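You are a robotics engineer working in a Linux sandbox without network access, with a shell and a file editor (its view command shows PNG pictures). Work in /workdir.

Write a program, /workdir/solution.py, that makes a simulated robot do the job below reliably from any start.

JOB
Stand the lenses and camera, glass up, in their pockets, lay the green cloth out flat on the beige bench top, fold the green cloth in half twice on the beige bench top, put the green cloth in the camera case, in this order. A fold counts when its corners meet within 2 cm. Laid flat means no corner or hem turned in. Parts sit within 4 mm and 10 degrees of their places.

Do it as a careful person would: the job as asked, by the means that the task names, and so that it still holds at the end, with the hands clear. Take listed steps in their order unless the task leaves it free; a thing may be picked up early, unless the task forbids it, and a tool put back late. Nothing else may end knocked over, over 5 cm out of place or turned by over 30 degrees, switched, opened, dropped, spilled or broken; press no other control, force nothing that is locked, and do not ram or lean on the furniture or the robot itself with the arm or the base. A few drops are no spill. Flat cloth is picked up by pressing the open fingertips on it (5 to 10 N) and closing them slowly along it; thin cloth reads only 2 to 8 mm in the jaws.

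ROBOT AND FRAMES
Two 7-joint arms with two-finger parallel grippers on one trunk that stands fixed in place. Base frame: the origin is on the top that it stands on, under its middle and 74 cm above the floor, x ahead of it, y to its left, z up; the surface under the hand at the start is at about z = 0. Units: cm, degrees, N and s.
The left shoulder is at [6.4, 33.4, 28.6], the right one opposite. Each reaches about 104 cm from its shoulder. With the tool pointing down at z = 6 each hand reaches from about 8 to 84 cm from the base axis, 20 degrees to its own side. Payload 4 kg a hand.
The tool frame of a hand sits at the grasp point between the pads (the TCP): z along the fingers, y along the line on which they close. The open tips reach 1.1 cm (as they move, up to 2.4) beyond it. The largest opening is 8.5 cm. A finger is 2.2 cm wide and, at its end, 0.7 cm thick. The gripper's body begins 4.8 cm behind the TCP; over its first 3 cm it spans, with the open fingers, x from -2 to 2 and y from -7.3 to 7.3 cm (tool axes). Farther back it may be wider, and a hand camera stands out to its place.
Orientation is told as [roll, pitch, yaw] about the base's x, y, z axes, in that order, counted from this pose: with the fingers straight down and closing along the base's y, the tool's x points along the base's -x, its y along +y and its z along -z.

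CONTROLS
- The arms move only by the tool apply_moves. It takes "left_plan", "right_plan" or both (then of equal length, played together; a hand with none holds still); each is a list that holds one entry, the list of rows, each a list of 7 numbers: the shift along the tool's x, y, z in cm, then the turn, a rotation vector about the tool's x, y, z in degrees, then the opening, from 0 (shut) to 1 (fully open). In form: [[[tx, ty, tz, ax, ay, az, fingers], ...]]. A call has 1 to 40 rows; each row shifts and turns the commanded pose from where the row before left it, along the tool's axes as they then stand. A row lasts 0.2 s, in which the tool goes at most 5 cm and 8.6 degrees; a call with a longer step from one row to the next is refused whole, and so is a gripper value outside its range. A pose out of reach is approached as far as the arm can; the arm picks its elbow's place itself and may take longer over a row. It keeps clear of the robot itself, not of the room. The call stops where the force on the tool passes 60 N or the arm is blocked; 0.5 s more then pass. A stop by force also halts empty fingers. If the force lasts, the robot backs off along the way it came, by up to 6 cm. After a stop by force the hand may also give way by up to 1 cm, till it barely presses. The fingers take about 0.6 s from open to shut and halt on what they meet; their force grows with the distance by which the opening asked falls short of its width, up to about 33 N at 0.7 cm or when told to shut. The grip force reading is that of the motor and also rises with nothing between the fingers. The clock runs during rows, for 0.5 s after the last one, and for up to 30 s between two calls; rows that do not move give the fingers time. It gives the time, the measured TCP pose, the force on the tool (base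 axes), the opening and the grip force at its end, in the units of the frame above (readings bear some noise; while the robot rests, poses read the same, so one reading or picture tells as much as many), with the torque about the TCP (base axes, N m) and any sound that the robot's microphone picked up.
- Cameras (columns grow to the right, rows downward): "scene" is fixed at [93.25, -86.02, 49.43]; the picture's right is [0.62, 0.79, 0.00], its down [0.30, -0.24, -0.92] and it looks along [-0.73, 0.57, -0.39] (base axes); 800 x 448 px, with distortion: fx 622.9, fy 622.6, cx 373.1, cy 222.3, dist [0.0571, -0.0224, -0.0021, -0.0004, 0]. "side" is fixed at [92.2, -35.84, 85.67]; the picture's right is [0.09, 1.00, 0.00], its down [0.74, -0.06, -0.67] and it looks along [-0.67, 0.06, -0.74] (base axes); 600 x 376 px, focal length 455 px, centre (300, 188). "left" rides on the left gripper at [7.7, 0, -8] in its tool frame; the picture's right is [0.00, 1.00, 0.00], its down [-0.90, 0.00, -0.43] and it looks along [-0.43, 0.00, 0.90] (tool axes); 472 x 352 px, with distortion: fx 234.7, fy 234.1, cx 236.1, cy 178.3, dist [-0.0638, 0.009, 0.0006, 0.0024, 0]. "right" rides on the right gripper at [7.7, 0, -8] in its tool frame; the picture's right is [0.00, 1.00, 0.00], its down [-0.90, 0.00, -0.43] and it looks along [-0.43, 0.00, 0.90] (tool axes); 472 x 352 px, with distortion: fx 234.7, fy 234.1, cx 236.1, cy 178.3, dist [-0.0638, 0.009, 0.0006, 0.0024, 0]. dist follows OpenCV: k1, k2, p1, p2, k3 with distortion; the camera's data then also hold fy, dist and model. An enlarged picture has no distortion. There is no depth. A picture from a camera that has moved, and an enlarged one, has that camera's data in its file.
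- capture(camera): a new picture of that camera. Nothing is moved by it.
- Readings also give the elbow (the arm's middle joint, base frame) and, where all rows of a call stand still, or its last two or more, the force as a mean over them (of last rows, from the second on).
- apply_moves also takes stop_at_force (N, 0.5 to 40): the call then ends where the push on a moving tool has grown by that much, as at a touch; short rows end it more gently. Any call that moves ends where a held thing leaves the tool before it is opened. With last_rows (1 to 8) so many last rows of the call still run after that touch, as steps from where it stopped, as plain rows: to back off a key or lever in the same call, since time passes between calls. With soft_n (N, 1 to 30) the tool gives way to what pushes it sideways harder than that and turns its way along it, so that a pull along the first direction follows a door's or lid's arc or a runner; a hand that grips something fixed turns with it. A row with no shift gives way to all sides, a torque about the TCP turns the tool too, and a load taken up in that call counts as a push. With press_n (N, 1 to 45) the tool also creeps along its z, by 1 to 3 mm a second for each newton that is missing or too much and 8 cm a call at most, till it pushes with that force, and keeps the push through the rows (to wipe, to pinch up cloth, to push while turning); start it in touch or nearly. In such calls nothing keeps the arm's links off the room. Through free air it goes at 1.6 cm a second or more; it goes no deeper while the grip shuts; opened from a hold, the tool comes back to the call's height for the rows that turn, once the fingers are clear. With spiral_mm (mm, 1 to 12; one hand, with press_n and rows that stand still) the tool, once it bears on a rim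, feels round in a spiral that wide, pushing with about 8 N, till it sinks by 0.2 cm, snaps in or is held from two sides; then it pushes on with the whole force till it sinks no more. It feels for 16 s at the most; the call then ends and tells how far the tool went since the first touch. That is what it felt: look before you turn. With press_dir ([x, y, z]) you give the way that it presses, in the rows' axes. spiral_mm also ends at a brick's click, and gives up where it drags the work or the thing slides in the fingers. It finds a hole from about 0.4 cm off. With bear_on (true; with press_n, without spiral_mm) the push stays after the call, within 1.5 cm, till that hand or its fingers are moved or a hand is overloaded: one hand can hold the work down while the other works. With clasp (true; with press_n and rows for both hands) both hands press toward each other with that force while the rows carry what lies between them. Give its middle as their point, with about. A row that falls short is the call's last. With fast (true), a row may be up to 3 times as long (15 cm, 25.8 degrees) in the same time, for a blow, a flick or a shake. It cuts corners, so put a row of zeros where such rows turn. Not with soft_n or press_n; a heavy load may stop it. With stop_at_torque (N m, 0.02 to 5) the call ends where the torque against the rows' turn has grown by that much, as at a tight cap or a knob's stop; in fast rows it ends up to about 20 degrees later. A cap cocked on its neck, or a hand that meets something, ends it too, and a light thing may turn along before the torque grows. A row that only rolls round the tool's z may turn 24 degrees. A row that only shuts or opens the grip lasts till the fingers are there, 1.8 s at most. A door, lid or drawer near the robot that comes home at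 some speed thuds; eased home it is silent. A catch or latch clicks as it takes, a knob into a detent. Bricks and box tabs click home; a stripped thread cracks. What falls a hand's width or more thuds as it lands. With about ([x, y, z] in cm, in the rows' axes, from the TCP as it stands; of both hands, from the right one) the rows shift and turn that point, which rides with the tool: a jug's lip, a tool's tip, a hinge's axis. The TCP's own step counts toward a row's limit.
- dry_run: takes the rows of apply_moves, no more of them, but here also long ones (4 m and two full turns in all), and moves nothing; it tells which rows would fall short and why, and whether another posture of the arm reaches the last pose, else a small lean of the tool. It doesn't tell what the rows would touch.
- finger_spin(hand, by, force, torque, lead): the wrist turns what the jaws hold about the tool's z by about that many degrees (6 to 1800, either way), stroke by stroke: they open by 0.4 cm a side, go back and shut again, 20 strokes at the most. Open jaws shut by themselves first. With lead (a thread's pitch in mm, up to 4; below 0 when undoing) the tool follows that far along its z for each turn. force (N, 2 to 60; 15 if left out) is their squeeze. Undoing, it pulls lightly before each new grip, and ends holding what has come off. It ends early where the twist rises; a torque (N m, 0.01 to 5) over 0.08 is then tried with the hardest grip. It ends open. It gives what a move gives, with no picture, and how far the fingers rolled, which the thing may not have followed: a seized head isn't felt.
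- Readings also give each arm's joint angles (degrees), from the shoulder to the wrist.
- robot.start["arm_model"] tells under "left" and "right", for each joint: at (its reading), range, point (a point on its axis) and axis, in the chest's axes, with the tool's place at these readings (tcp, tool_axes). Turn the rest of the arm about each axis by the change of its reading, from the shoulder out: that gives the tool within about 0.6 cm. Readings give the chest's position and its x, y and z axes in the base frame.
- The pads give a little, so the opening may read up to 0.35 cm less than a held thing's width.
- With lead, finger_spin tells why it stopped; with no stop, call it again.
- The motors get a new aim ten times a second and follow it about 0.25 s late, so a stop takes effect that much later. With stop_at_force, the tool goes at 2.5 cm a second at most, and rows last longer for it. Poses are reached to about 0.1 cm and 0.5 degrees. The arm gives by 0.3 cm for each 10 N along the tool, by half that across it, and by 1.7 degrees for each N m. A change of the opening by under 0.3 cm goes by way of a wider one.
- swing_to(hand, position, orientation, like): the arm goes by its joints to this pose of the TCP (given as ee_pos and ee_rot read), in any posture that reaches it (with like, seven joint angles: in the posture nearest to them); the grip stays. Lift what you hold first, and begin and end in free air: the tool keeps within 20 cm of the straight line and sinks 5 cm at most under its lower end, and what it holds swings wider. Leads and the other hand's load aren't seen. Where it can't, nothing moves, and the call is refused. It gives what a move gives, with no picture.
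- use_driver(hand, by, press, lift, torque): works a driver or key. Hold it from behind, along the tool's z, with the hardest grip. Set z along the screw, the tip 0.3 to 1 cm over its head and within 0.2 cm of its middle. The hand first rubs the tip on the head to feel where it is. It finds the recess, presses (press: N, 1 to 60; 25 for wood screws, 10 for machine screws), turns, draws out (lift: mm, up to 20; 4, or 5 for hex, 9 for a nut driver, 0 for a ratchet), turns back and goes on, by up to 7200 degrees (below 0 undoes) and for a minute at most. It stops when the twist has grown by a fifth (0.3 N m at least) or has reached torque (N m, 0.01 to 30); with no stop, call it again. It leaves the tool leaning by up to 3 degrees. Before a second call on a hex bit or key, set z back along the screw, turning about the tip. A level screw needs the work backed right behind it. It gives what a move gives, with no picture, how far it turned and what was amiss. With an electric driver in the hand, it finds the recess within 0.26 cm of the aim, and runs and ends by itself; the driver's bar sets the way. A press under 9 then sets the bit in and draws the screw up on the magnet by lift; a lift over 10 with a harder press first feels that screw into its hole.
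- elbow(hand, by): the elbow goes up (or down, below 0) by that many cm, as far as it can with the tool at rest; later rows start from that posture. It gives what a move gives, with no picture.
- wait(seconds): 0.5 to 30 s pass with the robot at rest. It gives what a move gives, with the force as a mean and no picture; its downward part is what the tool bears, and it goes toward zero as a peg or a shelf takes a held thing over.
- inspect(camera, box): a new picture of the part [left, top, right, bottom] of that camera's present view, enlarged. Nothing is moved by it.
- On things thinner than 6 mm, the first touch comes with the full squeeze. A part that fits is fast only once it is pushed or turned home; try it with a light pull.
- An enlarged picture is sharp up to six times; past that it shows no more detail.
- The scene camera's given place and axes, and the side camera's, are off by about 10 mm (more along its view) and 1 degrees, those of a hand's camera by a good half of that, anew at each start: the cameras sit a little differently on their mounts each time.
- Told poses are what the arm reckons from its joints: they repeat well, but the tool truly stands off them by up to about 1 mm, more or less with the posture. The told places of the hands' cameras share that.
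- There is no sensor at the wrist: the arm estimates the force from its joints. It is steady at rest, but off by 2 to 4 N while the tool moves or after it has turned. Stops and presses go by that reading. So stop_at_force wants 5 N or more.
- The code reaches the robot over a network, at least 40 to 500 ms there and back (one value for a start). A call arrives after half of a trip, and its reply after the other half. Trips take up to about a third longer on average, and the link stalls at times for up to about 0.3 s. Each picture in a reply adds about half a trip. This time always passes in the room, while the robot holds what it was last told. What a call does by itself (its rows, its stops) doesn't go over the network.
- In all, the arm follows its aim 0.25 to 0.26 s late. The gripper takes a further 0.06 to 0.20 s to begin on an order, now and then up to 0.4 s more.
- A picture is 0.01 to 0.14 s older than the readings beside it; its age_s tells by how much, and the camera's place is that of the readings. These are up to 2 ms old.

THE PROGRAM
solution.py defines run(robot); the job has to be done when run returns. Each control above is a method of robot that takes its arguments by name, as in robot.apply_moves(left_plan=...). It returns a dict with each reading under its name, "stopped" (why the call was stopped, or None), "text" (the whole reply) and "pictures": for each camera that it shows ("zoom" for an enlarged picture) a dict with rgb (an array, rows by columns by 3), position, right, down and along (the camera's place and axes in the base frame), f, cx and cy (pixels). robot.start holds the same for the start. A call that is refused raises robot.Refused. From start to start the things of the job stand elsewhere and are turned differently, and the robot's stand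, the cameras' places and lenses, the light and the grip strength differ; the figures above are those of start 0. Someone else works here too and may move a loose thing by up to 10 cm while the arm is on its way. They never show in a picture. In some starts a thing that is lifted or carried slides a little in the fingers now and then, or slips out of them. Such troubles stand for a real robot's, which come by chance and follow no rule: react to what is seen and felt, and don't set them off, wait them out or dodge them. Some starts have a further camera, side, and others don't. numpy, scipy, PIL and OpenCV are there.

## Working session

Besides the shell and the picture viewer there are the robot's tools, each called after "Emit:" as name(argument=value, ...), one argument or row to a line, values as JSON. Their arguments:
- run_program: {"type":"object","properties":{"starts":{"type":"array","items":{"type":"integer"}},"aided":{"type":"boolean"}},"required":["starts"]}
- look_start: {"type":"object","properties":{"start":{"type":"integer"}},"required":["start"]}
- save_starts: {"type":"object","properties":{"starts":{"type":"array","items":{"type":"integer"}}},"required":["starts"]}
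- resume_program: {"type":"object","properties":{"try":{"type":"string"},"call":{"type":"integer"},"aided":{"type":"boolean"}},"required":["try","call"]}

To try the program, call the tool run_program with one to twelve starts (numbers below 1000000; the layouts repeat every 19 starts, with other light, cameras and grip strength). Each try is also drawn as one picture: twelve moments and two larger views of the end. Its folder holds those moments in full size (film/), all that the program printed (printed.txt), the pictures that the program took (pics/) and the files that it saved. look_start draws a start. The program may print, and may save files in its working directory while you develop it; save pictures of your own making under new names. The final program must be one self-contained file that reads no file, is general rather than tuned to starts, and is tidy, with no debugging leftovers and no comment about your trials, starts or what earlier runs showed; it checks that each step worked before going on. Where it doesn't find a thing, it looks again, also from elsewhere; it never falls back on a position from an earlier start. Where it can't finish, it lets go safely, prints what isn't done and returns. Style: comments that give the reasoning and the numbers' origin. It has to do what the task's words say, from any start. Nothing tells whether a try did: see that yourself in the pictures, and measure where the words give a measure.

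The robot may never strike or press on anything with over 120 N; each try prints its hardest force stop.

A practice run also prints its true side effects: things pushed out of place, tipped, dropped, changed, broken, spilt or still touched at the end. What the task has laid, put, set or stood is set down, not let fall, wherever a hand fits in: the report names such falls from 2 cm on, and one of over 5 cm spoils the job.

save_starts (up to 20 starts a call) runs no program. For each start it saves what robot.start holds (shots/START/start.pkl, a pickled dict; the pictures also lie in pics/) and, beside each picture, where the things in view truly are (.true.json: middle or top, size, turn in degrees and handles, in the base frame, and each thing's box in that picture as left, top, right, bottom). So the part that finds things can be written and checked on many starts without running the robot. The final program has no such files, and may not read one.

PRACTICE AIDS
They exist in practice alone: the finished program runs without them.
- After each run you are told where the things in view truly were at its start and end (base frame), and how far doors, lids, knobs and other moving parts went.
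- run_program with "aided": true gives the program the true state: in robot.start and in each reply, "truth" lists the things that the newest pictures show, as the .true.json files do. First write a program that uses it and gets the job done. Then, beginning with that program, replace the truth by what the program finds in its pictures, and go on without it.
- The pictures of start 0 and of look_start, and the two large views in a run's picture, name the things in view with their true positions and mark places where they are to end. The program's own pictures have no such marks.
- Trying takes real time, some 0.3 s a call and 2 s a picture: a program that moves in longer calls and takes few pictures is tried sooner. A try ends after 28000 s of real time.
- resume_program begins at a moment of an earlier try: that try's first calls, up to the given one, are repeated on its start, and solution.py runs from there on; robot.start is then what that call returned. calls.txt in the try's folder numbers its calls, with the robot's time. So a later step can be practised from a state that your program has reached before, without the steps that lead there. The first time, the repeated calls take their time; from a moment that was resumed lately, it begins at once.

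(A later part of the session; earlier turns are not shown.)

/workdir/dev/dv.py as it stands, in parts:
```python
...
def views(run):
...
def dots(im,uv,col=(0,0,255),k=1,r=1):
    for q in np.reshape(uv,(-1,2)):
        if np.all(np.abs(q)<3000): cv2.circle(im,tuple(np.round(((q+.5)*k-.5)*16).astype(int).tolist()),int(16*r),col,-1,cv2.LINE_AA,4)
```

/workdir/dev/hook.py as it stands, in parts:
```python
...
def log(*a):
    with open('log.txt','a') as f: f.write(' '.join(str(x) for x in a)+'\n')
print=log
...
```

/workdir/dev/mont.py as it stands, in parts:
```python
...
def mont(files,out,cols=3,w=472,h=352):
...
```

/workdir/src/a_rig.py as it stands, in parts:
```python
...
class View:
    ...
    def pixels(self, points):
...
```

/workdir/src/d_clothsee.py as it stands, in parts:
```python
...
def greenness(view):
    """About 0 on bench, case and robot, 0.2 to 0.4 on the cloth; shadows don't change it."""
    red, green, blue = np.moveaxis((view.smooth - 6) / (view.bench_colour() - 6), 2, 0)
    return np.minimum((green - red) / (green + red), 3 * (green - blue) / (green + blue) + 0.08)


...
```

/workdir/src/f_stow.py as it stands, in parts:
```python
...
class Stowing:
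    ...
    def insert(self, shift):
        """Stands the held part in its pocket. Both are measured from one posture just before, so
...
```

```bash
cd /workdir/runs; for s in 61 58; do echo == $s; awk '/SURVEY halve/{f=1} f' 017_start$s/log.txt | cut -c1-260; done; cd ../dev; cat u9.py; python3 u9.py 017 58 60 61
```

```text
== 61
SURVEY halve -> 2 miss 0.6 area 629 gaps [0.44 0.39 0.2  0.54] sides [34.95 17.68 36.01 18.13] wav 0.97 [[43.4, -22.9], [16.8, -45.6], [27.9, -59.4], [55.5, -36.3]]
take {'left': Pinch(spot=array([ 31.58, -35.89,   0.  ]), way=40.221393577936794, opening=8.0, at_edge=False, drop=0.0, goal=(array([ 39.4 , -25.98,   1.8 ]), 0)), 'right': Pinch(spot=array([ 40.3, -46.2,   0. ]), way=40.221393577936794, opening=8.0, at_edge=F
   #107 313s/1671 apply r [ 40.22 -46.19   6.7 ] F[-2. -4.  0.] w7.99 g0 el[ 31. -46.  60.] 
   view 25 right #108
shift_in [ 0.  0. -0.] 0.72999996 244.0
   #109 317s/1679 apply l [ 31.84 -36.16   6.42] F[-2. -0. -3.] w8.05 g0 el[19. -2. 49.] 
   view 26 left #110
shift_in [ 0.  0. -0.] 0.21 222.62
   #111 319s/1684 apply l [ 31.86 -36.14   2.25] F[-2.  0. -3.] w8.05 g0 el[19. -3. 47.] r [ 40.21 -46.06   2.24] F[-0. -6.  0.] w7.99 g0 el[ 34. -47.  57.] 
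   #112 321s/1698 apply l [ 31.9  -36.3    1.65] F[-2.  1.  6.] w8.12 g2 el[19. -3. 46.] 
   #113 323s/1714 apply r [ 40.3  -46.05   1.71] F[-3. -5.  8.] w8.09 g3 el[ 34. -47.  57.] 
   #114 326s/1756 apply l [ 31.9  -36.32   2.78] F[ 0. -0.  6.] w0.96 g2 el[18. -3. 47.] r [ 40.66 -46.47   2.79] F[-1. -4.  7.] w0.73 g6 el[ 34. -47.  57.] 
   #115 332s/1820 apply l [ 31.83 -36.2    2.78] F[ 2. -1.  2.] w0.26 g17 el[19. -3. 47.] 
   #116 338s/1895 apply r [ 40.61 -46.43   2.82] F[-4. -3.  4.] w0.69 g4 el[ 34. -47.  57.] 
regrip 0.69 3.9
   #117 340s/1920 apply r [ 40.58 -46.45   2.85] F[-3. -4.  5.] w0.33 g36 el[ 34. -47.  57.] 
   #118 341s/1934 apply l [ 31.71 -35.97   3.19] F[-1. -0. -4.] w0.26 g17 el[19. -3. 47.] r [ 40.57 -46.44   3.67] F[-1. -4. -1.] w0.33 g36 el[ 33. -47.  58.] 
pinch left 0.26 17.0 [ 32.14 -36.48   0.88]
pinch right 0.33 35.7 [ 39.94 -45.7    1.47]
CLOTH [[52.5, -38.2, 0.1], [31.1, -56.9, 0.2], [31.1, -57.3, 0.3], [51.9, -39.7, 0.1]] 4.3 0.4 
RIDGE left [20.44 20.45 20.85 20.02]
RIDGE right [14.63 14.27 14.59 13.38]
   #120 345s/2008 apply l [ 62.06 -25.03  18.73] F[-1. -0. -3.] w0.26 g17 el[37. 11. 48.] r [ 62.46 -38.75  18.75] F[-2. -2. -1.] w0.33 g36 el[ 35. -40.  58.] 
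   zoom 1 quarter
CLOTH [[63.4, -42.8, 1.7], [62.7, -39.8, 1.5], [62.4, -40.4, 1.6], [62.8, -43.2, 3.3]] 19.3 0.06 
   #123 349s/2077 apply l [ 39.39 -25.44   4.21] F[ 1. -1. -3.] w0.26 g18 el[30.  7. 52.] r [ 39.35 -38.64   4.02] F[ 1. -3.  1.] w0.33 g36 el[ 30. -45.  61.] 
   #124 350s/2095 apply l [ 39.38 -25.43   4.17] F[-0. -1. -3.] w3.99 g0 el[30.  7. 52.] r [ 39.37 -38.64   4.02] F[-0. -3.  0.] w3.99 g0 el[ 30. -45.  61.] 
   #125 352s/2111 apply l [ 36.3  -25.41  13.23] F[-2.  1. -2.] w3.99 g0 el[27. 10. 57.] r [ 36.23 -38.58  12.98] F[-3. -4. -1.] w3.99 g0 el[ 22. -41.  67.] 
   #126 356s/2119 apply l [39.85  7.51 29.98] F[-0. -2. -4.] w8.51 g0 el[16. 26. 69.] 
   #127 360s/2124 apply r [ 37.82 -31.79  20.06] F[ 0. -4. -0.] w8.51 g0 el[  5. -33.  71.] 
   view 27 right #128
CLOTH [[52.5, -44.2, 0.1], [52.7, -41.2, 0.1], [52.6, -41.6, 0.1], [50.5, -44.9, 0.1]] 1.9 0.28 
SURVEY quarter -> 0 miss 4.3 area 348 gaps [0.45 0.38 1.12 0.05] sides [16.41 18.37 15.51 19.85] wav 4.97 [[37.1, -24.3], [34.8, -40.5], [52.5, -45.2], [56.0, -30.1]]
   view 28 right #129
== 58
SURVEY halve -> 2 miss 0.8 area 633 gaps [0.47 0.85 0.18 0.47] sides [35.49 17.99 36.13 17.9 ] wav 0.92 [[43.5, -22.6], [15.9, -45.0], [27.3, -59.0], [55.3, -36.1]]
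take {'left': Pinch(spot=array([ 31.28, -35.38,   0.  ]), way=39.51123186914967, opening=6.5, at_edge=False, drop=0.0, goal=(array([ 39.4 , -26.01,   1.8 ]), 0)), 'right': Pinch(spot=array([ 39.9 , -45.82,   0.  ]), way=39.51123186914967, opening=6.5, at_edge=
   #107 295s/1569 apply r [ 39.9  -45.76   7.02] F[ 1. -0.  2.] w6.51 g0 el[ 31. -45.  60.] 
   view 27 right #108
shift_in [ 0.  -0.1 -0. ] 0.39999998 246.03
   #109 299s/1577 apply l [ 31.47 -35.58   6.83] F[-2.  1. -1.] w6.51 g0 el[19. -2. 48.] 
   view 28 left #110
shift_in [ 0.1  0.  -0. ] 0.22999999 217.89000000000001
   #111 301s/1582 apply l [ 31.57 -35.58   2.63] F[-2.  0.  1.] w6.51 g0 el[19. -3. 46.] r [ 39.95 -45.96   2.71] F[ 0. -1.  4.] w6.51 g0 el[ 34. -46.  57.] 
   #112 303s/1596 apply l [ 31.65 -35.77   2.04] F[-2.  2.  8.] w6.59 g2 el[19. -3. 45.] 
   #113 305s/1612 apply r [ 40.   -45.98   2.17] F[-1.  1. 11.] w6.59 g2 el[ 34. -47.  57.] 
   #114 314s/1737 apply l [ 31.7  -35.95   2.72] F[-4.  0.  9.] w0.74 g0 el[20. -3. 46.] r [ 40.24 -46.27   2.8 ] F[ 0.  0. 11.] w0.86 g2 el[ 33. -47.  57.] 
   #115 316s/1758 apply l [ 31.67 -35.82   2.69] F[-2. -0.  5.] w0.27 g29 el[20. -3. 46.] 
   #116 318s/1785 apply r [ 40.17 -46.23   2.79] F[ 2. -2.  6.] w0.23 g37 el[ 34. -47.  57.] 
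   #117 319s/1798 apply l [ 31.54 -35.62   3.15] F[-3.  0. -2.] w0.27 g28 el[20. -3. 46.] r [ 40.07 -46.17   3.52] F[-2. -0.  1.] w0.23 g38 el[ 33. -46.  58.] 
pinch left 0.27 28.1 [ 31.85 -36.01   0.8 ]
pinch right 0.23 37.9 [ 39.45 -45.41   1.33]
CLOTH [[52.7, -37.5, 0.5], [30.4, -56.8, 0.1], [30.2, -57.0, 0.7], [52.5, -38.6, 0.5]] 3.7 0.43 
RIDGE left [20.9  20.84 21.05 20.81]
RIDGE right [15.43 14.55 14.83 14.72]
   #119 324s/1874 apply l [ 61.98 -24.99  19.52] F[-2. -1. -1.] w0.27 g28 el[36. 10. 48.] r [ 62.49 -38.66  19.48] F[-0.  2.  3.] w0.23 g38 el[ 35. -40.  58.] 
   zoom 1 quarter
CLOTH [[62.1, -37.3, -0.1], [60.8, -39.6, 2.8], [59.8, -40.4, 2.7], [61.5, -39.5, 2.1]] 20.1 0.06 
   #122 328s/1965 apply l [ 39.42 -25.43   4.16] F[-3.  0. -1.] w0.27 g28 el[29.  6. 51.] r [ 39.4  -38.86   4.05] F[1. 1. 2.] w0.23 g38 el[ 30. -45.  61.] 
   #123 330s/1994 apply l [ 39.39 -25.43   4.08] F[-1.  2. -1.] w3.98 g0 el[29.  6. 51.] r [ 39.39 -38.84   4.05] F[0. 1. 2.] w4.06 g0 el[ 30. -45.  61.] 
   #124 332s/2005 apply l [ 36.55 -25.37  13.07] F[-0. -0. -0.] w3.98 g0 el[26.  8. 56.] r [ 36.48 -38.89  13.08] F[ 0. -0.  1.] w4.06 g0 el[ 22. -40.  67.] 
   #125 335s/2010 apply l [39.92  7.48 30.02] F[-2. -1.  1.] w8.50 g0 el[16. 26. 69.] 
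   #126 340s/2017 apply r [ 38.59 -31.89  20.03] F[ 1. -1.  2.] w8.50 g0 el[  6. -34.  71.] 
   view 29 right #127
CLOTH [[55.8, -38.4, 0.8], [52.2, -40.9, 0.9], [52.5, -41.3, 0.1], [54.0, -40.3, 0.7]] 1.8 0.27 
SURVEY quarter -> 0 miss 4.4 area 346 gaps [0.13 0.03 1.11 0.17] sides [17.23 20.4  17.84 17.76] wav 1.27 [[35.7, -24.1], [36.1, -41.3], [56.4, -39.5], [53.3, -21.9]]
   view 30 right #128
# per start: after quarter/shift/pack: hanging zoom, top view, corner zooms
from dv import *
import re
ims=[]
COL=[(0,0,255),(255,0,0),(0,255,255),(255,0,255)]
def top(v,half):
    t=v.truth['green cloth']; c=t['centre']; sc=125/half; r=ortho(v,c,half,sc,c[2]); r=np.clip(r*(200/np.percentile(r,90)),0,255).astype(np.uint8)
    for q,col in zip(np.array(t['own_corners'])[order],COL): dots(r,[(q[1]-c[1]+half)*sc,(q[0]-c[0]+half)*sc],col,r=1.5)
    return r
for s in sys.argv[2:]:
    d=f'/workdir/runs/{sys.argv[1]}_start{s}'; V=views(d.split('/')[-1]); z=None
    for l in open(d+'/log.txt'):
        m=re.match(r'\s+view (\d+)',l)
        if m: n=int(m[1])
        m=re.match(r'\s+zoom (\d+) (\w+)',l)
        if m: z=d+'/z%02d_%s.png'%(int(m[1]),m[2])
        if l.startswith('CLOTH'): k=np.array(eval(l[6:l.index(']]')+2]))
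        if l.startswith('SURVEY') and l.split()[3]=='1': order=[np.linalg.norm(k[:,:2]-q,axis=1).argmin() for q in np.array(eval(l[l.rindex('[['):]))]
        if l.startswith(('SURVEY quarter','SURVEY shift','SURVEY pack')):
            im=cv2.imread(z); h,w=im.shape[:2]; im=im[:,(w-h)//2:(w+h)//2]; ims.append(np.clip(im*(230/np.percentile(im,85)),0,255).astype(np.uint8))
            a=top(V[n],13); cv2.putText(a,s+l.split()[1],(3,12),0,0.45,(0,0,255),1); ims.append(a)
            im=V[n+1].rgb[:,:,::-1]; h,w=im.shape[:2]; im=im[:,(w-h)//2:(w+h)//2]; ims.append(np.clip(im*(220/np.percentile(im,95)),0,255).astype(np.uint8))
mont(ims,'/workdir/dev/m.png',6,260,260)
```

View /workdir/dev/m.png

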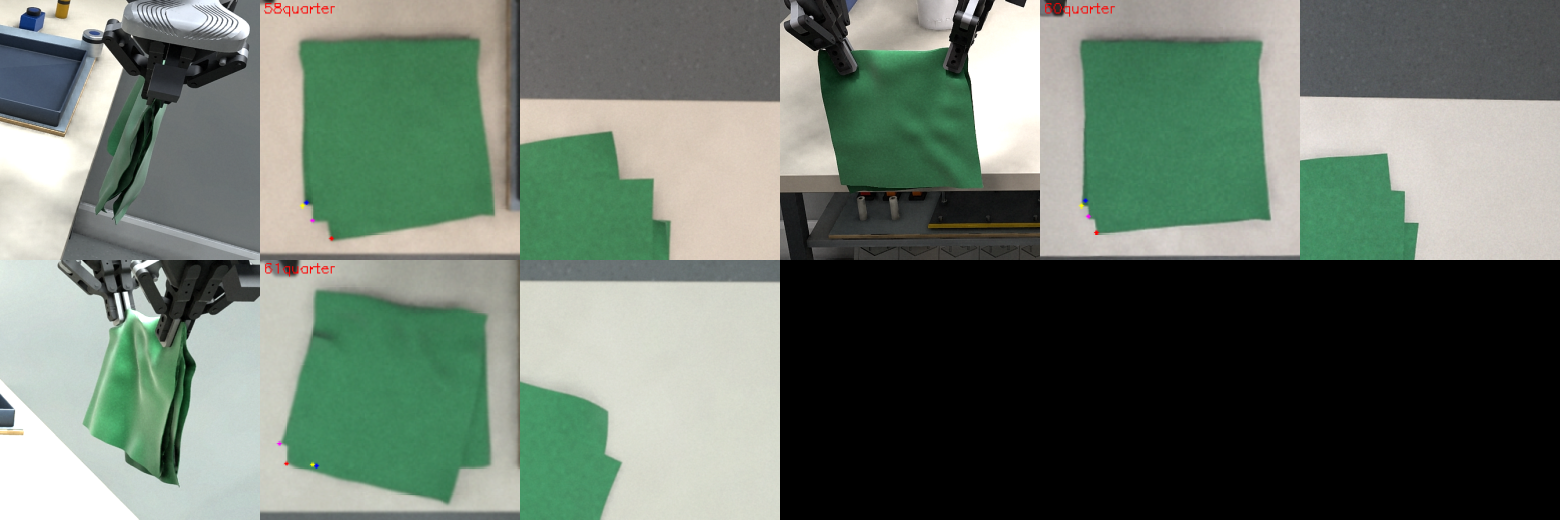

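```bash
cd /workdir; ls runs/016_start38 | head -20; ls dev; grep -l "regrip" -r dev runs/016_start38 2>/dev/null; for s in 54 55; do echo == $s; awk '/SURVEY heap/{f=1} f' runs/017_start$s/log.txt | cut -c1-200 | head -75; done
```

```text
calls.txt
film
film.png
log.txt
pics
printed.txt
solution.py
v001.png
v002.png
v003.png
v004.png
v005.png
v006.png
v007.png
v008.png
v009.png
v010.png
v011.png
v012.png
v013.png
b.sh
base0.py
c1.pkl
c1.py
c2.py
c3.py
c4.py
c5.py
c6.py
c7.py
cal6.pkl
cam.py
dv.py
exp1.py
exp2.py
exp3.py
exp4.py
exp5.py
exp6.py
exp7.py
exp8.py
exp9.py
h_cloth_011.py
hook.py
keys.sh
m.png
m2.png
mock.py
mont.py
p0.py
p1.py
p2.py
p3.py
parts6.pkl
q1.py
q2.py
q3.py
q4.py
res.py
resbase.py
restab.py
scene0.png
scene1.png
side0.png
side1.png
sum.py
t1.py
t2.py
t3.py
t4.py
t5.py
t6.py
t7.py
t8.py
t9.py
u1.py
u10.py
u11.py
u2.py
u3.py
u4.py
u5.py
u6.py
u7.py
u8.py
u9.py
dev/sum.py
runs/016_start38/log.txt
runs/016_start38/solution.py
== 54
SURVEY heap -> 0 miss 19.4 area 285 gaps [1.46 0.15 3.28 1.53] sides [20.87 13.85 30.64  9.62] wav 3.34 [[18.2, -59.9], [9.6, -79.0], [19.2, -89.0], [27.9, -59.7]]
take {'right': Pinch(spot=array([ 24.8 , -62.94,   0.  ]), way=np.float64(232.12554467613043), opening=4.4, at_edge=True, drop=0.13, goal=None)} 1.748684172762906 [(array([-1.34,  1.04,  0.  ]), 142.1
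   #35 85s/158 apply r [ 26.18 -61.08   7.27] F[-4. -1. -1.] w4.43 g0 el[ 23. -45.  65.] 
   view 17 right #36
shift_in [ 0.  0. -0.] 2.47 224.67000000000002
   #37 87s/166 apply r [ 26.21 -61.08   2.86] F[-3. -2. -1.] w4.43 g0 el[ 25. -48.  63.] 
   #38 89s/179 apply r [ 26.16 -61.13   2.17] F[-4. -0.  8.] w4.48 g0 el[ 25. -49.  62.] 
   #39 91s/196 apply r [ 25.28 -62.49   2.48] F[-2.  0.  5.] w0.84 g2 el[ 24. -50.  63.] 
   #40 92s/211 apply r [ 25.2  -62.48   2.48] F[-3. -1.  1.] w0.19 g22 el[ 24. -50.  62.] 
   #41 93s/216 apply r [ 25.17 -62.5    3.39] F[-4.  0. -1.] w0.19 g22 el[ 24. -49.  63.] 
pinch right 0.19 21.6 [ 25.13 -62.57   0.99]
   #42 99s/264 apply r [ 67.34 -31.56  50.19] F[-3. -2. -1.] w0.19 g22 el[ 27. -32.  65.] 
CLOTH [[61.9, -38.7, 7.1], [63.2, -30.9, 15.0], [72.3, -32.4, 44.1], [66.5, -37.6, 25.4]] 49.5 0.09 
   #44 104s/304 apply r [ 32.91 -31.26  18.41] F[-2. -2. -2.] w0.19 g22 el[ 10. -33.  70.] 
   #45 106s/319 apply r [ 24.11 -45.63  21.5 ] F[-1. -1. -3.] w0.19 g22 el[  5. -33.  71.] 
   #46 109s/343 apply l [ 43.32 -30.33  23.83] F[ 3.  1. -5.] w8.53 g0 el[24.  6. 55.] 
   view 18 left #47
tail Tip(place=array([ 50.68, -33.65,   0.  ]), inward=np.float64(212.78014406511156), angle=np.float64(92.65395313158609))
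take {'left': Pinch(spot=array([ 48.66, -34.95,   0.  ]), way=np.float64(212.78014406511156), opening=3.8, at_edge=True, drop=0.13, goal=None)} 11.522572147943091 [(array([-17.84,  -9.25,   0.  ]), 12
   #48 113s/368 apply l [ 50.28 -33.71   7.5 ] F[ 3.  1. -5.] w3.81 g0 el[30.  2. 44.] 
   view 19 left #49
shift_in [ 0.  0. -0.] 1.02 180.34
   #50 115s/381 apply l [ 50.23 -33.78   3.28] F[ 3.  0. -5.] w3.81 g0 el[30.  2. 42.] 
   #51 117s/391 apply l [ 50.53 -33.82   2.43] F[2. 4. 6.] w4.00 g2 el[30.  1. 42.] 
   #52 118s/404 apply l [ 49.65 -34.47   2.64] F[6. 3. 3.] w0.76 g1 el[30.  1. 42.] 
   #53 125s/444 apply l [ 49.28 -34.7    2.62] F[3. 1. 2.] w0.00 g10 el[30.  1. 42.] 
   #54 126s/454 apply l [ 49.02 -34.55   2.9 ] F[ 2.  0. -5.] w0.00 g7 el[30.  1. 42.] stopped in row 1 (left hand): the held thing left the tool; the commanded pose is now the measured one
pinch left 0.0 7.3 [ 49.4  -35.29   0.65]
   #55 128s/461 apply l [ 50.07 -33.94   3.26] F[ 2.  0. -5.] w3.81 g0 el[31.  2. 42.] 
   #56 130s/473 apply l [ 50.38 -33.92   2.53] F[2. 3. 4.] w3.97 g2 el[31.  2. 42.] 
   #57 131s/485 apply l [ 49.42 -34.65   2.69] F[7. 2. 3.] w0.84 g1 el[30.  2. 42.] 
   #58 138s/530 apply l [ 48.98 -34.92   2.64] F[3. 0. 1.] w0.00 g5 el[30.  2. 42.] 
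   #59 139s/538 apply l [ 48.84 -34.62   2.77] F[ 3.  1. -5.] w0.00 g4 el[30.  2. 42.] 
pinch left 0.0 3.8 [ 49.12 -35.43   0.52]
   #60 140s/548 apply l [ 49.78 -34.11   3.29] F[ 2.  1. -5.] w3.81 g0 el[30.  1. 42.] 
   #61 142s/560 apply l [ 49.86 -34.14   2.5 ] F[1. 5. 6.] w3.89 g1 el[30.  1. 42.] 
   #62 144s/580 apply l [ 48.88 -35.05   2.68] F[4. 2. 4.] w1.05 g0 el[29.  1. 42.] 
   #63 150s/628 apply l [ 48.57 -35.16   2.7 ] F[2. 0. 2.] w0.03 g0 el[29.  0. 42.] 
   #64 152s/638 apply l [ 48.52 -34.81   2.85] F[ 3.  1. -5.] w0.03 g0 el[29.  0. 42.] 
pinch left 0.03 0.1 [ 48.89 -35.52   0.59]
   #65 153s/650 apply l [ 49.53 -34.28   3.21] F[ 2.  1. -5.] w3.83 g0 el[31.  2. 42.] 
   #66 155s/665 apply l [ 49.79 -34.27   2.53] F[1. 6. 6.] w3.97 g2 el[31.  2. 42.] 
   #67 157s/678 apply l [ 48.94 -34.94   2.67] F[7. 3. 3.] w0.76 g1 el[30.  1. 42.] 
   #68 163s/723 apply l [ 48.56 -35.17   2.66] F[4. 0. 1.] w0.00 g7 el[30.  1. 42.] 
   #69 164s/733 apply l [ 48.4 -35.    2.9] F[ 3.  0. -4.] w0.00 g7 el[30.  1. 42.] 
pinch left 0.0 6.8 [ 48.69 -35.8    0.65]
Looking again: the fingers get no hold of the cloth.
   #70 166s/746 apply l [ 48.31 -25.05   9.  ] F[ 3. -0. -5.] w4.00 g0 el[30.  9. 53.] 
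   #71 170s/784 apply r [ 32.13 -45.58   5.35] F[-3. -1. -1.] w0.19 g22 el[ 26. -39.  65.] 
   #72 171s/799 apply r [ 32.15 -45.58   5.4 ] F[-2. -1. -1.] w4.00 g0 el[ 26. -39.  65.] 
   #73 173s/810 apply r [ 29.61 -45.63  14.39] F[-1. -1. -3.] w4.00 g0 el[ 16. -35.  70.] 
   #74 177s/816 apply l [39.96  7.55 29.97] F[ 1.  1. -6.] w8.53 g0 el[16. 27. 69.] 
   #75 180s/822 apply r [ 44.45 -37.58  36.79] F[-1. -2. -2.] w8.53 g0 el[ 13. -33.  70.] 
   view 20 right #76
CLOTH [[49.8, -32.5, 0.1], [37.4, -35.7, 0.1], [36.7, -43.8, 3.7], [36.2, -39.3, 0.8]] 6.1 0.21 
SURVEY put_down -> 0 miss 17.7 area 264 gaps [1.37 1.12 0.01 3.3 ] sides [26.02 14.4  21.22  6.37] wav 4.86 [[48.2, -31.1], [25.8, -44.3], [39.1, -49.9], [53.6, -34.4]]
take {'right': Pinch(spot=array([ 47.61, -34.9 ,   0.  ]), way=np.float64(230.9898065263077), opening=4.4, at_edge=True, drop=0.13, goal=None)} 1.208147492464502 [(array([-1.32,  1.07,  0.  ]), 140.98
   #77 185s/830 apply r [ 48.99 -33.15   7.14] F[-4. -2. -0.] w4.43 g0 el[ 30. -28.  62.] 
   view 21 right #78
shift_in [ 0.  0. -0.] 0.95 221.98000000000002
   #79 187s/836 apply r [ 49.07 -33.14   2.85] F[-3. -2. -1.] w4.43 g0 el[ 33. -28.  60.] 
   #80 189s/845 apply r [ 49.03 -33.11   2.1 ] F[-4. -1.  8.] w4.51 g1 el[ 34. -28.  60.] 
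   #81 190s/860 apply r [ 48.15 -34.34   2.39] F[-1.  1.  6.] w0.73 g0 el[ 33. -29.  60.] 
   #82 192s/874 apply r [ 47.99 -34.45   2.4 ] F[-1. -1.  5.] w0.16 g15 el[ 33. -29.  60.] 
   #83 193s/882 apply r [ 47.94 -34.45   3.17] F[-2. -1. -1.] w0.16 g15 el[ 33. -29.  61.] 
pinch right 0.16 14.8 [ 47.89 -34.49   0.77]
   #84 198s/924 apply r [ 67.24 -31.32  50.27] F[-2. -1. -2.] w0.16 g15 el[ 27. -31.  65.] 
CLOTH [[68.5, -31.6, 49.5], [71.9, -37.1, 15.3], [64.8, -37.9, 0.6], [70.2, -30.9, 17.0]] 49.5 0.1 
   #86 202s/960 apply r [ 33.   -31.61  18.32] F[-2. -1. -2.] w0.16 g15 el[ 10. -32.  70.] 
   #87 205s/971 apply r [ 24.26 -45.67  21.42] F[-3. -2. -1.] w0.16 g15 el[  5. -34.  71.] 
   #88 208s/986 apply l [ 43.73 -30.29  23.92] F[ 2.  1. -5.] w8.53 g0 el[25.  6. 55.] 
   view 22 left #89
tail Tip(place=array([ 59.44, -39.37,   0.  ]), inward=np.float64(178.83027724517328), angle=np.float64(80.41219334078924))
   #90 210s/995 apply r [ 24.32 -45.71  27.35] F[-3. -1. -3.] w0.16 g15 el[  4. -34.  71.] 
   view 23 left #91
== 55
SURVEY heap -> 0 miss 21.7 area 307 gaps [1.29 0.42 5.02 0.41] sides [25.07 14.91 22.94 15.8 ] wav 2.93 [[29.7, -58.3], [14.0, -77.9], [19.9, -91.5], [34.0, -73.5]]
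take {'right': Pinch(spot=array([ 28.33, -62.36,   0.  ]), way=np.float64(-105.42734231615528), opening=4.4, at_edge=True, drop=0.13, goal=None)} 1.734147464486231 [(array([-1.63,  0.45,  0.  ]), 164.
   #32 87s/157 apply r [ 28.85 -60.07   7.3 ] F[-0. -1. -6.] w4.39 g0 el[ 26. -42.  64.] 
   #33 89s/161 elbow r [ 28.86 -60.1    7.29] F[-0. -1. -5.] w4.39 g0 el[ 24. -44.  65.] 
   view 16 right #34
shift_in [-0.3  0.  -0. ] 3.01 221.55
   #35 91s/169 apply r [ 28.61 -60.16   2.84] F[-0.  0. -2.] w4.39 g0 el[ 26. -48.  63.] 
   #36 93s/183 apply r [ 28.67 -60.13   2.27] F[-1.  2.  4.] w4.44 g1 el[ 26. -48.  62.] 
   #37 95s/201 apply r [ 28.25 -61.91   2.55] F[-0.  2.  5.] w0.53 g0 el[ 25. -49.  62.] 
   #38 102s/254 apply r [ 28.22 -61.82   2.56] F[-1.  0.  3.] w0.24 g17 el[ 25. -49.  62.] 
   #39 103s/264 apply r [ 28.15 -61.76   3.43] F[-0. -0. -3.] w0.24 g17 el[ 25. -48.  63.] 
pinch right 0.24 17.1 [ 28.13 -61.82   1.03]
   #40 109s/310 apply r [ 67.41 -31.36  49.95] F[-1. -2. -3.] w0.24 g16 el[ 27. -31.  65.] 
CLOTH [[70.6, -33.2, 5.7], [60.8, -30.9, 16.7], [71.6, -31.2, 42.7], [70.0, -30.0, 24.6]] 49.4 0.1 
   #42 114s/352 apply r [ 32.95 -31.43  18.4 ] F[ 1.  1. -2.] w0.24 g17 el[ 10. -33.  70.] 
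   #43 116s/372 apply r [ 24.19 -45.65  21.39] F[ 1. -0. -3.] w0.24 g17 el[  5. -34.  71.] 
   #44 120s/397 apply l [ 43.54 -30.37  24.08] F[-2.  4. -2.] w8.52 g0 el[24.  6. 55.] 
   view 17 left #45
tail Tip(place=array([ 51.79, -36.04,   0.  ]), inward=np.float64(202.51257852824034), angle=np.float64(84.49640628811926))
take {'left': Pinch(spot=array([ 49.57, -36.96,   0.  ]), way=np.float64(202.51257852824034), opening=3.8, at_edge=True, drop=0.13, goal=None)} 16.060904271353447 [(array([-22.88,  -7.49,   0.  ]), 11
   #46 124s/429 apply l [ 51.32 -35.98   7.63] F[-2.  2. -2.] w3.84 g0 el[31.  2. 42.] 
   view 18 left #47
shift_in [-0.2  0.  -0. ] 0.78 165.58
   #48 126s/445 apply l [ 51.07 -35.95   3.08] F[-4.  2. -2.] w3.84 g0 el[32.  2. 41.] 
   #49 128s/458 apply l [ 51.13 -36.02   2.63] F[-4.  2.  7.] w3.89 g1 el[32.  2. 41.] 
   #50 130s/472 apply l [ 50.05 -36.55   2.78] F[-0.  2.  4.] w1.00 g0 el[31.  2. 41.] 
   #51 137s/524 apply l [ 49.78 -36.5    2.78] F[-2.  3.  2.] w0.04 g0 el[31.  2. 41.] 
regrip 0.04 0.2
   #52 144s/579 apply l [ 49.8  -36.46   2.77] F[-4.  2.  2.] w0.00 g0 el[31.  2. 41.] 
   #53 145s/595 apply l [ 49.79 -36.41   3.68] F[-4.  2. -1.] w0.00 g0 el[31.  2. 41.] 
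pinch left 0.0 0.2 [ 50.1  -37.34   1.49]
   #54 148s/618 apply l [ 50.83 -36.11   3.15] F[-3.  1. -1.] w3.79 g0 el[33.  2. 40.] 
   #55 150s/636 apply l [ 51.01 -36.12   2.7 ] F[-5.  4.  5.] w3.84 g1 el[33.  2. 40.] 
   #56 152s/654 apply l [ 50.   -36.58   2.78] F[1. 4. 5.] w1.08 g1 el[32.  2. 40.] 
   #57 158s/706 apply l [ 49.55 -36.65   2.77] F[-2.  2.  3.] w0.16 g1 el[32.  2. 40.] 
regrip 0.16 0.9
   #58 160s/724 apply l [ 49.55 -36.55   2.76] F[-2.  1.  2.] w0.00 g27 el[32.  2. 40.] 
   #59 161s/731 apply l [ 49.48 -36.56   3.56] F[-1.  3. -3.] w0.00 g28 el[32.  2. 41.] 
pinch left 0.0 27.9 [ 49.68 -37.55   1.38]
   #60 163s/743 apply l [ 50.58 -36.12   3.3 ] F[-3.  1. -2.] w3.79 g0 el[32.  2. 41.] 
   #61 165s/758 apply l [ 50.63 -36.24   2.62] F[-3.  3.  6.] w3.79 g0 el[31.  2. 40.] 
   #62 167s/774 apply l [ 49.53 -36.8    2.79] F[-1.  2.  5.] w1.00 g0 el[31.  1. 41.] 
   #63 174s/824 apply l [ 49.23 -36.8    2.75] F[-0.  4.  3.] w0.04 g1 el[31.  1. 41.] 
regrip 0.04 0.8
   #64 180s/873 apply l [ 49.27 -36.76   2.75] F[-3.  4.  2.] w0.04 g0 el[31.  1. 41.] 
regrip 0.04 0.5
   #65 187s/924 apply l [ 49.23 -36.76   2.74] F[-2.  2.  3.] w0.00 g2 el[31.  1. 41.] 
   #66 188s/932 apply l [ 49.22 -36.63   3.37] F[-3.  2. -1.] w0.00 g0 el[31.  1. 41.] 
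pinch left 0.0 0.0 [ 49.53 -37.55   1.17]
   #67 190s/943 apply l [ 50.29 -36.33   3.24] F[-2.  1. -1.] w3.79 g0 el[32.  2. 40.] 
   #68 192s/956 apply l [ 50.39 -36.34   2.7 ] F[-2.  4.  7.] w3.84 g0 el[32.  2. 40.] 
   #69 194s/966 apply l [ 49.47 -36.75   2.77] F[2. 4. 5.] w1.00 g1 el[32.  2. 40.] 
   #70 200s/996 apply l [ 49.05 -36.88   2.76] F[-2.  2.  3.] w0.04 g0 el[32.  2. 40.] 
regrip 0.04 0.3
   #71 207s/1034 apply l [ 49.   -36.83   2.77] F[-2.  1.  2.] w0.04 g0 el[32.  2. 41.] 
regrip 0.04 0.3
   #72 214s/1087 apply l [ 48.95 -36.81   2.77] F[-3.  3.  5.] w0.00 g1 el[32.  2. 41.] 
   #73 215s/1096 apply l [ 48.95 -36.75   3.43] F[-2.  1. -0.] w0.00 g1 el[32.  2. 41.] 
pinch left 0.0 0.9 [ 49.15 -37.73   1.24]
Looking again: the fingers get no hold of the cloth.
   #74 217s/1114 apply l [ 49.02 -26.67   9.42] F[-4.  1. -0.] w4.00 g0 el[32. 10. 52.] 
   #75 221s/1162 apply r [ 32.18 -45.52   5.44] F[ 1.  1. -2.] w0.24 g17 el[ 26. -38.  65.] 
   #76 223s/1182 apply r [ 32.18 -45.5    5.48] F[ 1.  1. -2.] w4.04 g0 el[ 26. -38.  65.] 
   #77 225s/1195 apply r [ 29.67 -45.51  14.56] F[ 0. -0. -5.] w4.04 g0 el[ 16. -35.  70.] 
   #78 230s/1201 apply l [40.18  7.52 30.01] F[-2.  2. -3.] w8.52 g0 el[17. 27. 69.] 
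   #79 233s/1207 apply r [ 44.42 -37.84  36.85] F[ 0. -0. -4.] w8.52 g0 el[ 13. -33.  70.] 
   view 19 right #80
CLOTH [[51.3, -34.0, 0.1], [35.8, -35.2, 0.1], [29.0, -41.1, 1.5], [34.7, -41.8, 1.1]] 5.4 0.2 
SURVEY put_down -> 0 miss 23.4 area 248 gaps [0.33 0.47 4.81 2.12] sides [13.1  15.59 29.83 18.76] wav 4.28 [[34.6, -34.0], [27.4, -44.9], [35.3, -58.3], [53.4, -34.5]]
take {'right': Pinch(spot=array([ 48.55, -35.93,   0.  ]), way=np.float64(212.9511296390755), opening=4.4, at_edge=True, drop=0.13, goal=None)} 1.111740078607414 [(array([-0.92,  1.42,  0.  ]), 122.95
   #81 238s/1217 apply r [ 50.45 -34.71   7.15] F[-1.  1. -2.] w4.44 g0 el[ 32. -27.  61.] 
   view 20 right #82
shift_in [-0.1  0.1 -0. ] 1.1999999 216.43
   #83 241s/1225 apply r [ 50.37 -34.57   2.87] F[ 1.  0. -2.] w4.44 g0 el[ 34. -27.  59.] 
   #84 243s/1238 apply r [ 50.43 -34.56   2.26] F[-2.  0.  7.] w4.49 g1 el[ 34. -27.  59.] 
```

```bash
cd /workdir; awk '/def take\(/{f=1} /def carry/{f=0} f' runs/016_start38/solution.py; cat dev/dv.py; cat dev/mont.py; cd runs; python3 ../dev/mont.py 3 500 017_start54/v018.png 017_start54/v019.png 017_start54/v020.png 017_start55/v017.png 017_start55/v018.png 017_start55/v019.png
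```

```text
    def take(self, outline, pinches):
        """Pinches the cloth with each hand named, the left first, after a close look from each."""
        cost, poses = self.plan(pinches)
        print("take", pinches, cost, [lean_and_yaw(poses[hand][1]) for hand in pinches])
        if cost > 70 * len(pinches):
            raise Trouble("the cloth can't be reached there")
        hands = [hand for hand in HANDS if hand in pinches]
        for hand in hands[::-1]:
            p, axes = poses[hand]
            self.scene.travel(hand, (p + HOVER * UP, axes), round(pinches[hand].opening, 1))
            poses[hand] = p + outline.shift_in(self.rig.look(hand), pinches[hand].spot), axes
        for hand in hands:
            self.pinch(hand, pinches[hand], poses[hand])

    def pinch(self, hand, pinch, pose):
        rig, way = self.rig, heading(pinch.way)
        down = (-pose[1][2]).tolist()
        for deeper in (0.0, 0.3, 0.6, 1.0):
            p = pose[0] + pinch.at_edge * deeper * way
            rig.glide({hand: [(p + 2.5 * UP, pose[1], pinch.opening), (p + 0.7 * UP, pose[1])]}, speed=10, rest=1)
            press = float(np.clip(rig.force(hand)[2], -3, 5)) + (8 if pinch.at_edge else self.RIDGE_PRESS)
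            rig.move({hand: [rig.pose(hand)]}, rest=6, press_n=press, press_dir=down)
            p, axes = rig.pose(hand)
            # The tool backs off as the closing tips advance, and at an edge it follows the outer finger.
            p += pinch.at_edge * pinch.opening / 2 * way - (tip_reach(0) - tip_reach(pinch.opening)) * axes[:, 2]
            rig.move({hand: [(p, axes, 0.0)]}, speed=3, rest=1, press_n=press, press_dir=down)
            rig.move({hand: [raised(rig.pose(hand), 0.1 + 0.08 * press)]}, rest=1)  # just takes the load off
            for _ in range(2):
                # Shut slowly, the fingers may halt on the cloth with a fraction of their force.
                if rig.squeeze(hand) < 14:
                    print("regrip", rig.width(hand), rig.squeeze(hand))
                    rig.move({hand: [(*rig.pose(hand), opening) for opening in (rig.width(hand) + 0.4, 0.0)]}, rest=1)
            rig.move({hand: [raised(rig.pose(hand), 0.7)]})
            print("pinch", hand, rig.width(hand), rig.squeeze(hand), self.tip(hand))
            if self.holds(hand):
                return
        raise Trouble(f"the {hand} hand gets no hold of the cloth")

import sys,pickle,glob,os
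sys.path.insert(0,'/workdir/dev')
for f in sorted(glob.glob('/workdir/src/*.py')): exec(compile(open(f).read(),f,'exec'))
from mont import mont
np.set_printoptions(precision=2,suppress=True,linewidth=200)
def views(run):
    run=glob.glob('/workdir/runs/'+run)[0]; out={}; M={h:np.zeros(6) for h in HANDS}
    with open(run+'/views.pkl','rb') as f:
        while 1:
            try: d=pickle.load(f)
            except EOFError: break
            d['pic']['rgb']=cv2.imread(run+'/v%03d.png'%d['n'])[:,:,::-1]
            M[d['hand']][:]=d['mount']
            v=View(d['pic'],M[d['hand']],d['pose'][d['hand']],d['width'][d['hand']]); v.d=d; v.n=d['n']; v.truth=d['truth']; out[d['n']]=v
    return out
S6=(3,4,6,7,8,9,10,13,15,16,17,18)
def cal6(s):
    V=views(f'006_start{s}'); cy=V[10].truth['camera case']['centre'][1]
    for ns,pv in (((18,19,21),20),((10,11,13),12)):
        vs=[V[n] for n in ns]; c,e=fit_case(vs,[find_strip(v,Case(36.5,cy,0)) for v in vs],[V[pv].mount],[V[pv]])
    return V,c,e
def ortho(v,c,half,s=10,z=0,img=None):
    X,Y=np.meshgrid(np.arange(-half,half,1/s)+c[0],np.arange(-half,half,1/s)+c[1],indexing='ij')
    uv=v.pixels(np.dstack([X,Y,X*0+z])).astype(np.float32)
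    return cv2.remap(v.rgb[:,:,::-1] if img is None else img,uv[...,0],uv[...,1],cv2.INTER_LINEAR)
def dots(im,uv,col=(0,0,255),k=1,r=1):
    for q in np.reshape(uv,(-1,2)):
        if np.all(np.abs(q)<3000): cv2.circle(im,tuple(np.round(((q+.5)*k-.5)*16).astype(int).tolist()),int(16*r),col,-1,cv2.LINE_AA,4)
import sys,cv2,numpy as np,glob,os
def mont(files,out,cols=3,w=472,h=352):
    ims=[]
    for f in files:
        im=cv2.imread(f) if isinstance(f,str) else f
        s=min(w/im.shape[1],h/im.shape[0]); im=cv2.resize(im,None,fx=s,fy=s,interpolation=cv2.INTER_AREA)[:h,:w]
        c=np.zeros((h,w,3),np.uint8); c[:im.shape[0],:im.shape[1]]=im
        if isinstance(f,str): cv2.putText(c,os.path.basename(f)[:-4],(3,14),0,0.45,(0,255,255),1)
        ims.append(c)
    while len(ims)%cols: ims.append(np.zeros_like(ims[0]))
    cv2.imwrite(out,np.vstack([np.hstack(ims[i:i+cols]) for i in range(0,len(ims),cols)]))
if __name__=='__main__':
    w=int(sys.argv[2]); mont(sys.argv[3:],'/workdir/dev/m.png',int(sys.argv[1]),w,int(w*352/472))
```

View /workdir/dev/m.png

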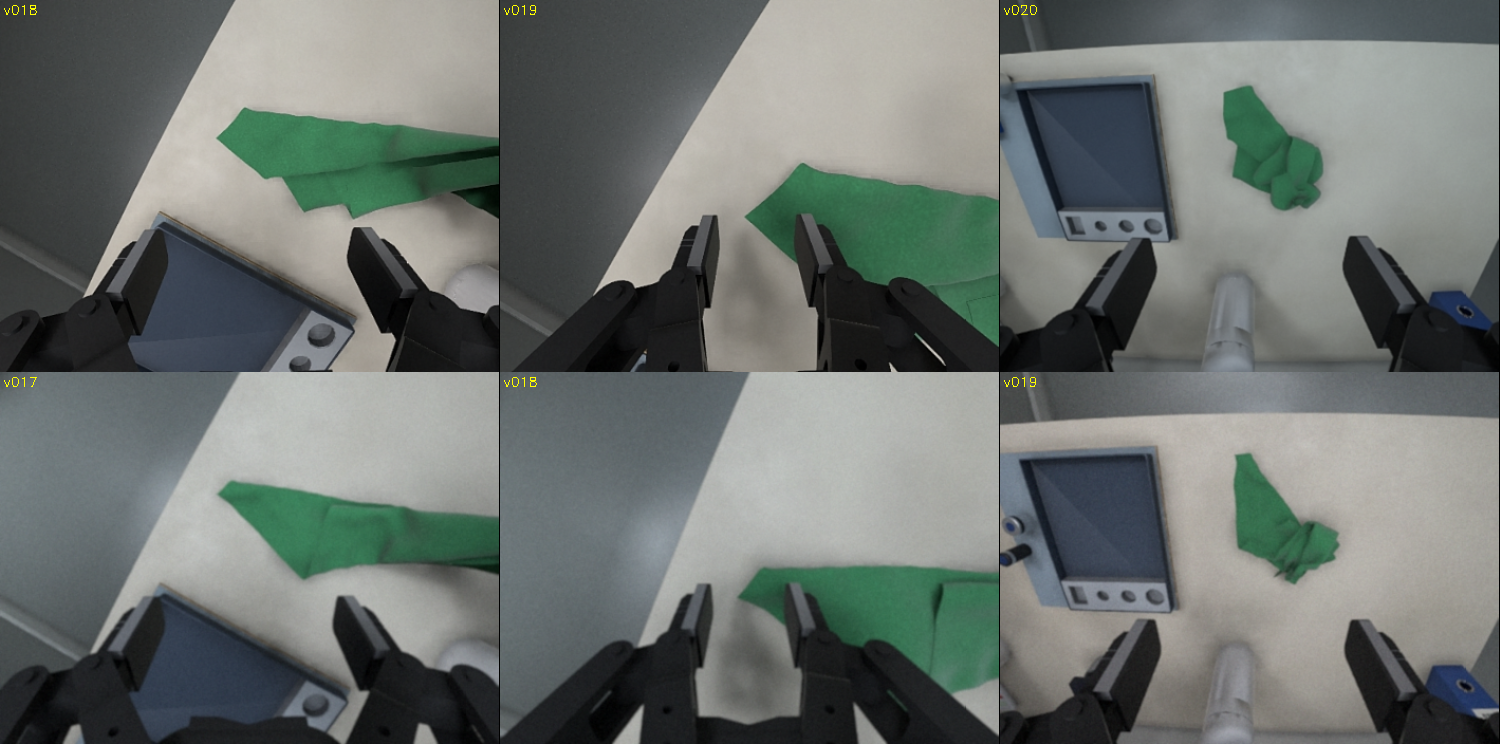

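```bash
cd /workdir/runs; ls 017_start58/pics | tail -20; python3 - <<'E'
import sys; sys.path.insert(0,'/workdir/dev')
import cv2,numpy as np
from mont import mont
ims=[]
for s in (56,57,58,59,60,61):
    im=cv2.imread(f'/workdir/runs/017_start{s}/z01_quarter.png'); print(im.shape); h,w=im.shape[:2]; im=im[:,(w-h)//2:(w+h)//2]; ims.append((255*(im/255.)**0.65).astype(np.uint8))
mont(ims,'/workdir/dev/m.png',3,520,520)
E
```

```text
128_scene.json
128_scene.png
130_scene.json
130_scene.png
137_right.json
137_right.png
139_right.json
139_right.png
141_left.json
141_left.png
150_scene.json
150_scene.png
152_scene.json
152_scene.png
153_zoom.json
153_zoom.png
159_right.json
159_right.png
160_zoom.json
160_zoom.png
(448, 800, 3)
(448, 800, 3)
(448, 800, 3)
(448, 800, 3)
(448, 800, 3)
(448, 800, 3)
```

View /workdir/dev/m.png

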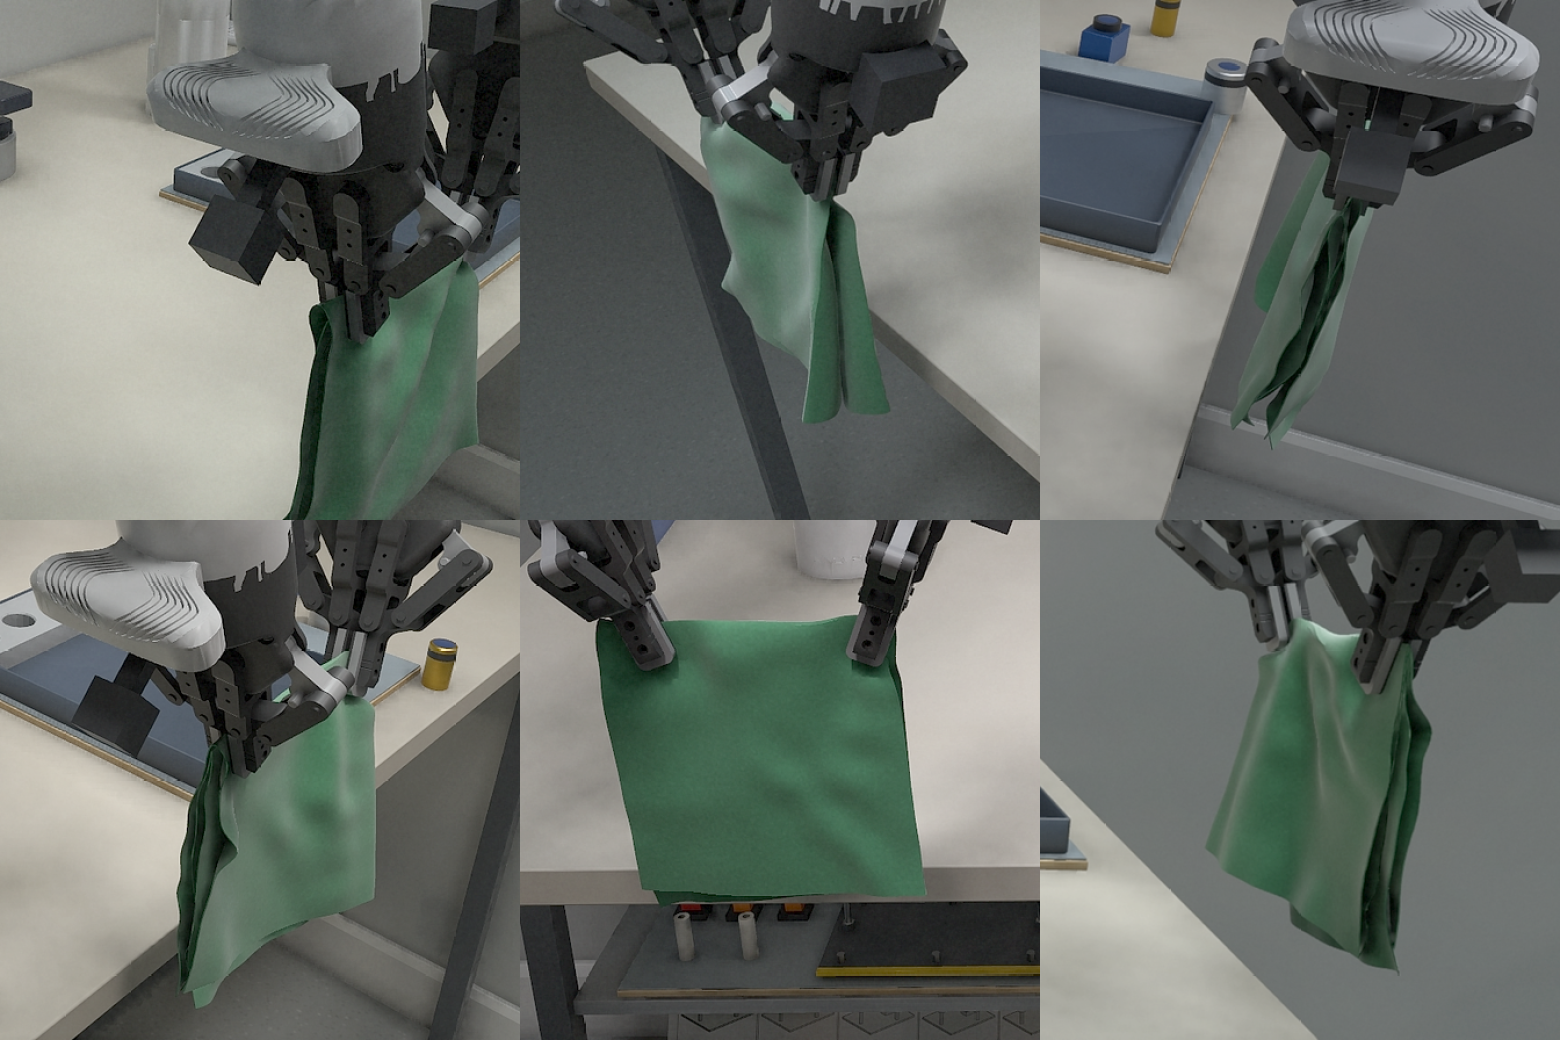

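```bash
cd /workdir/dev; cat > u12.py <<'E'
from dv import *
import re
COL=[(0,0,255),(255,0,0),(0,255,255),(255,0,255)]
ims=[]
for s in sys.argv[2:]:
    d=f'/workdir/runs/{sys.argv[1]}_start{s}'; V=views(d.split('/')[-1])
    for l in open(d+'/log.txt'):
        m=re.match(r'\s+view (\d+)',l)
        if m: n=int(m[1])
        if l.startswith('CLOTH'): k=np.array(eval(l[6:l.index(']]')+2]))
        if l.startswith('SURVEY') and l.split()[3]=='1': order=[np.linalg.norm(k[:,:2]-q,axis=1).argmin() for q in np.array(eval(l[l.rindex('[['):]))]
        if l.startswith('SURVEY quarter -> 3'):
            for v in (V[n+1],V[n+2]):
                im=v.rgb[:,:,::-1].copy(); g=im[...,1].astype(float); m=greenness(v)>.15; lo,hi=np.percentile(g[m],[0.3,99.7])
                e=np.dstack([np.clip((cv2.GaussianBlur(g,(0,0),1.2)-lo)/(hi-lo)*255,0,255)]*3).astype(np.uint8)
                for q,col in zip(k[order],COL): dots(e,v.pixels(q),col,r=3)
                ims+=[im,e]
mont(ims,'/workdir/dev/m.png',4,390,290)
E
python3 u12.py 017 56 57 59
```

```text
(no output)
```

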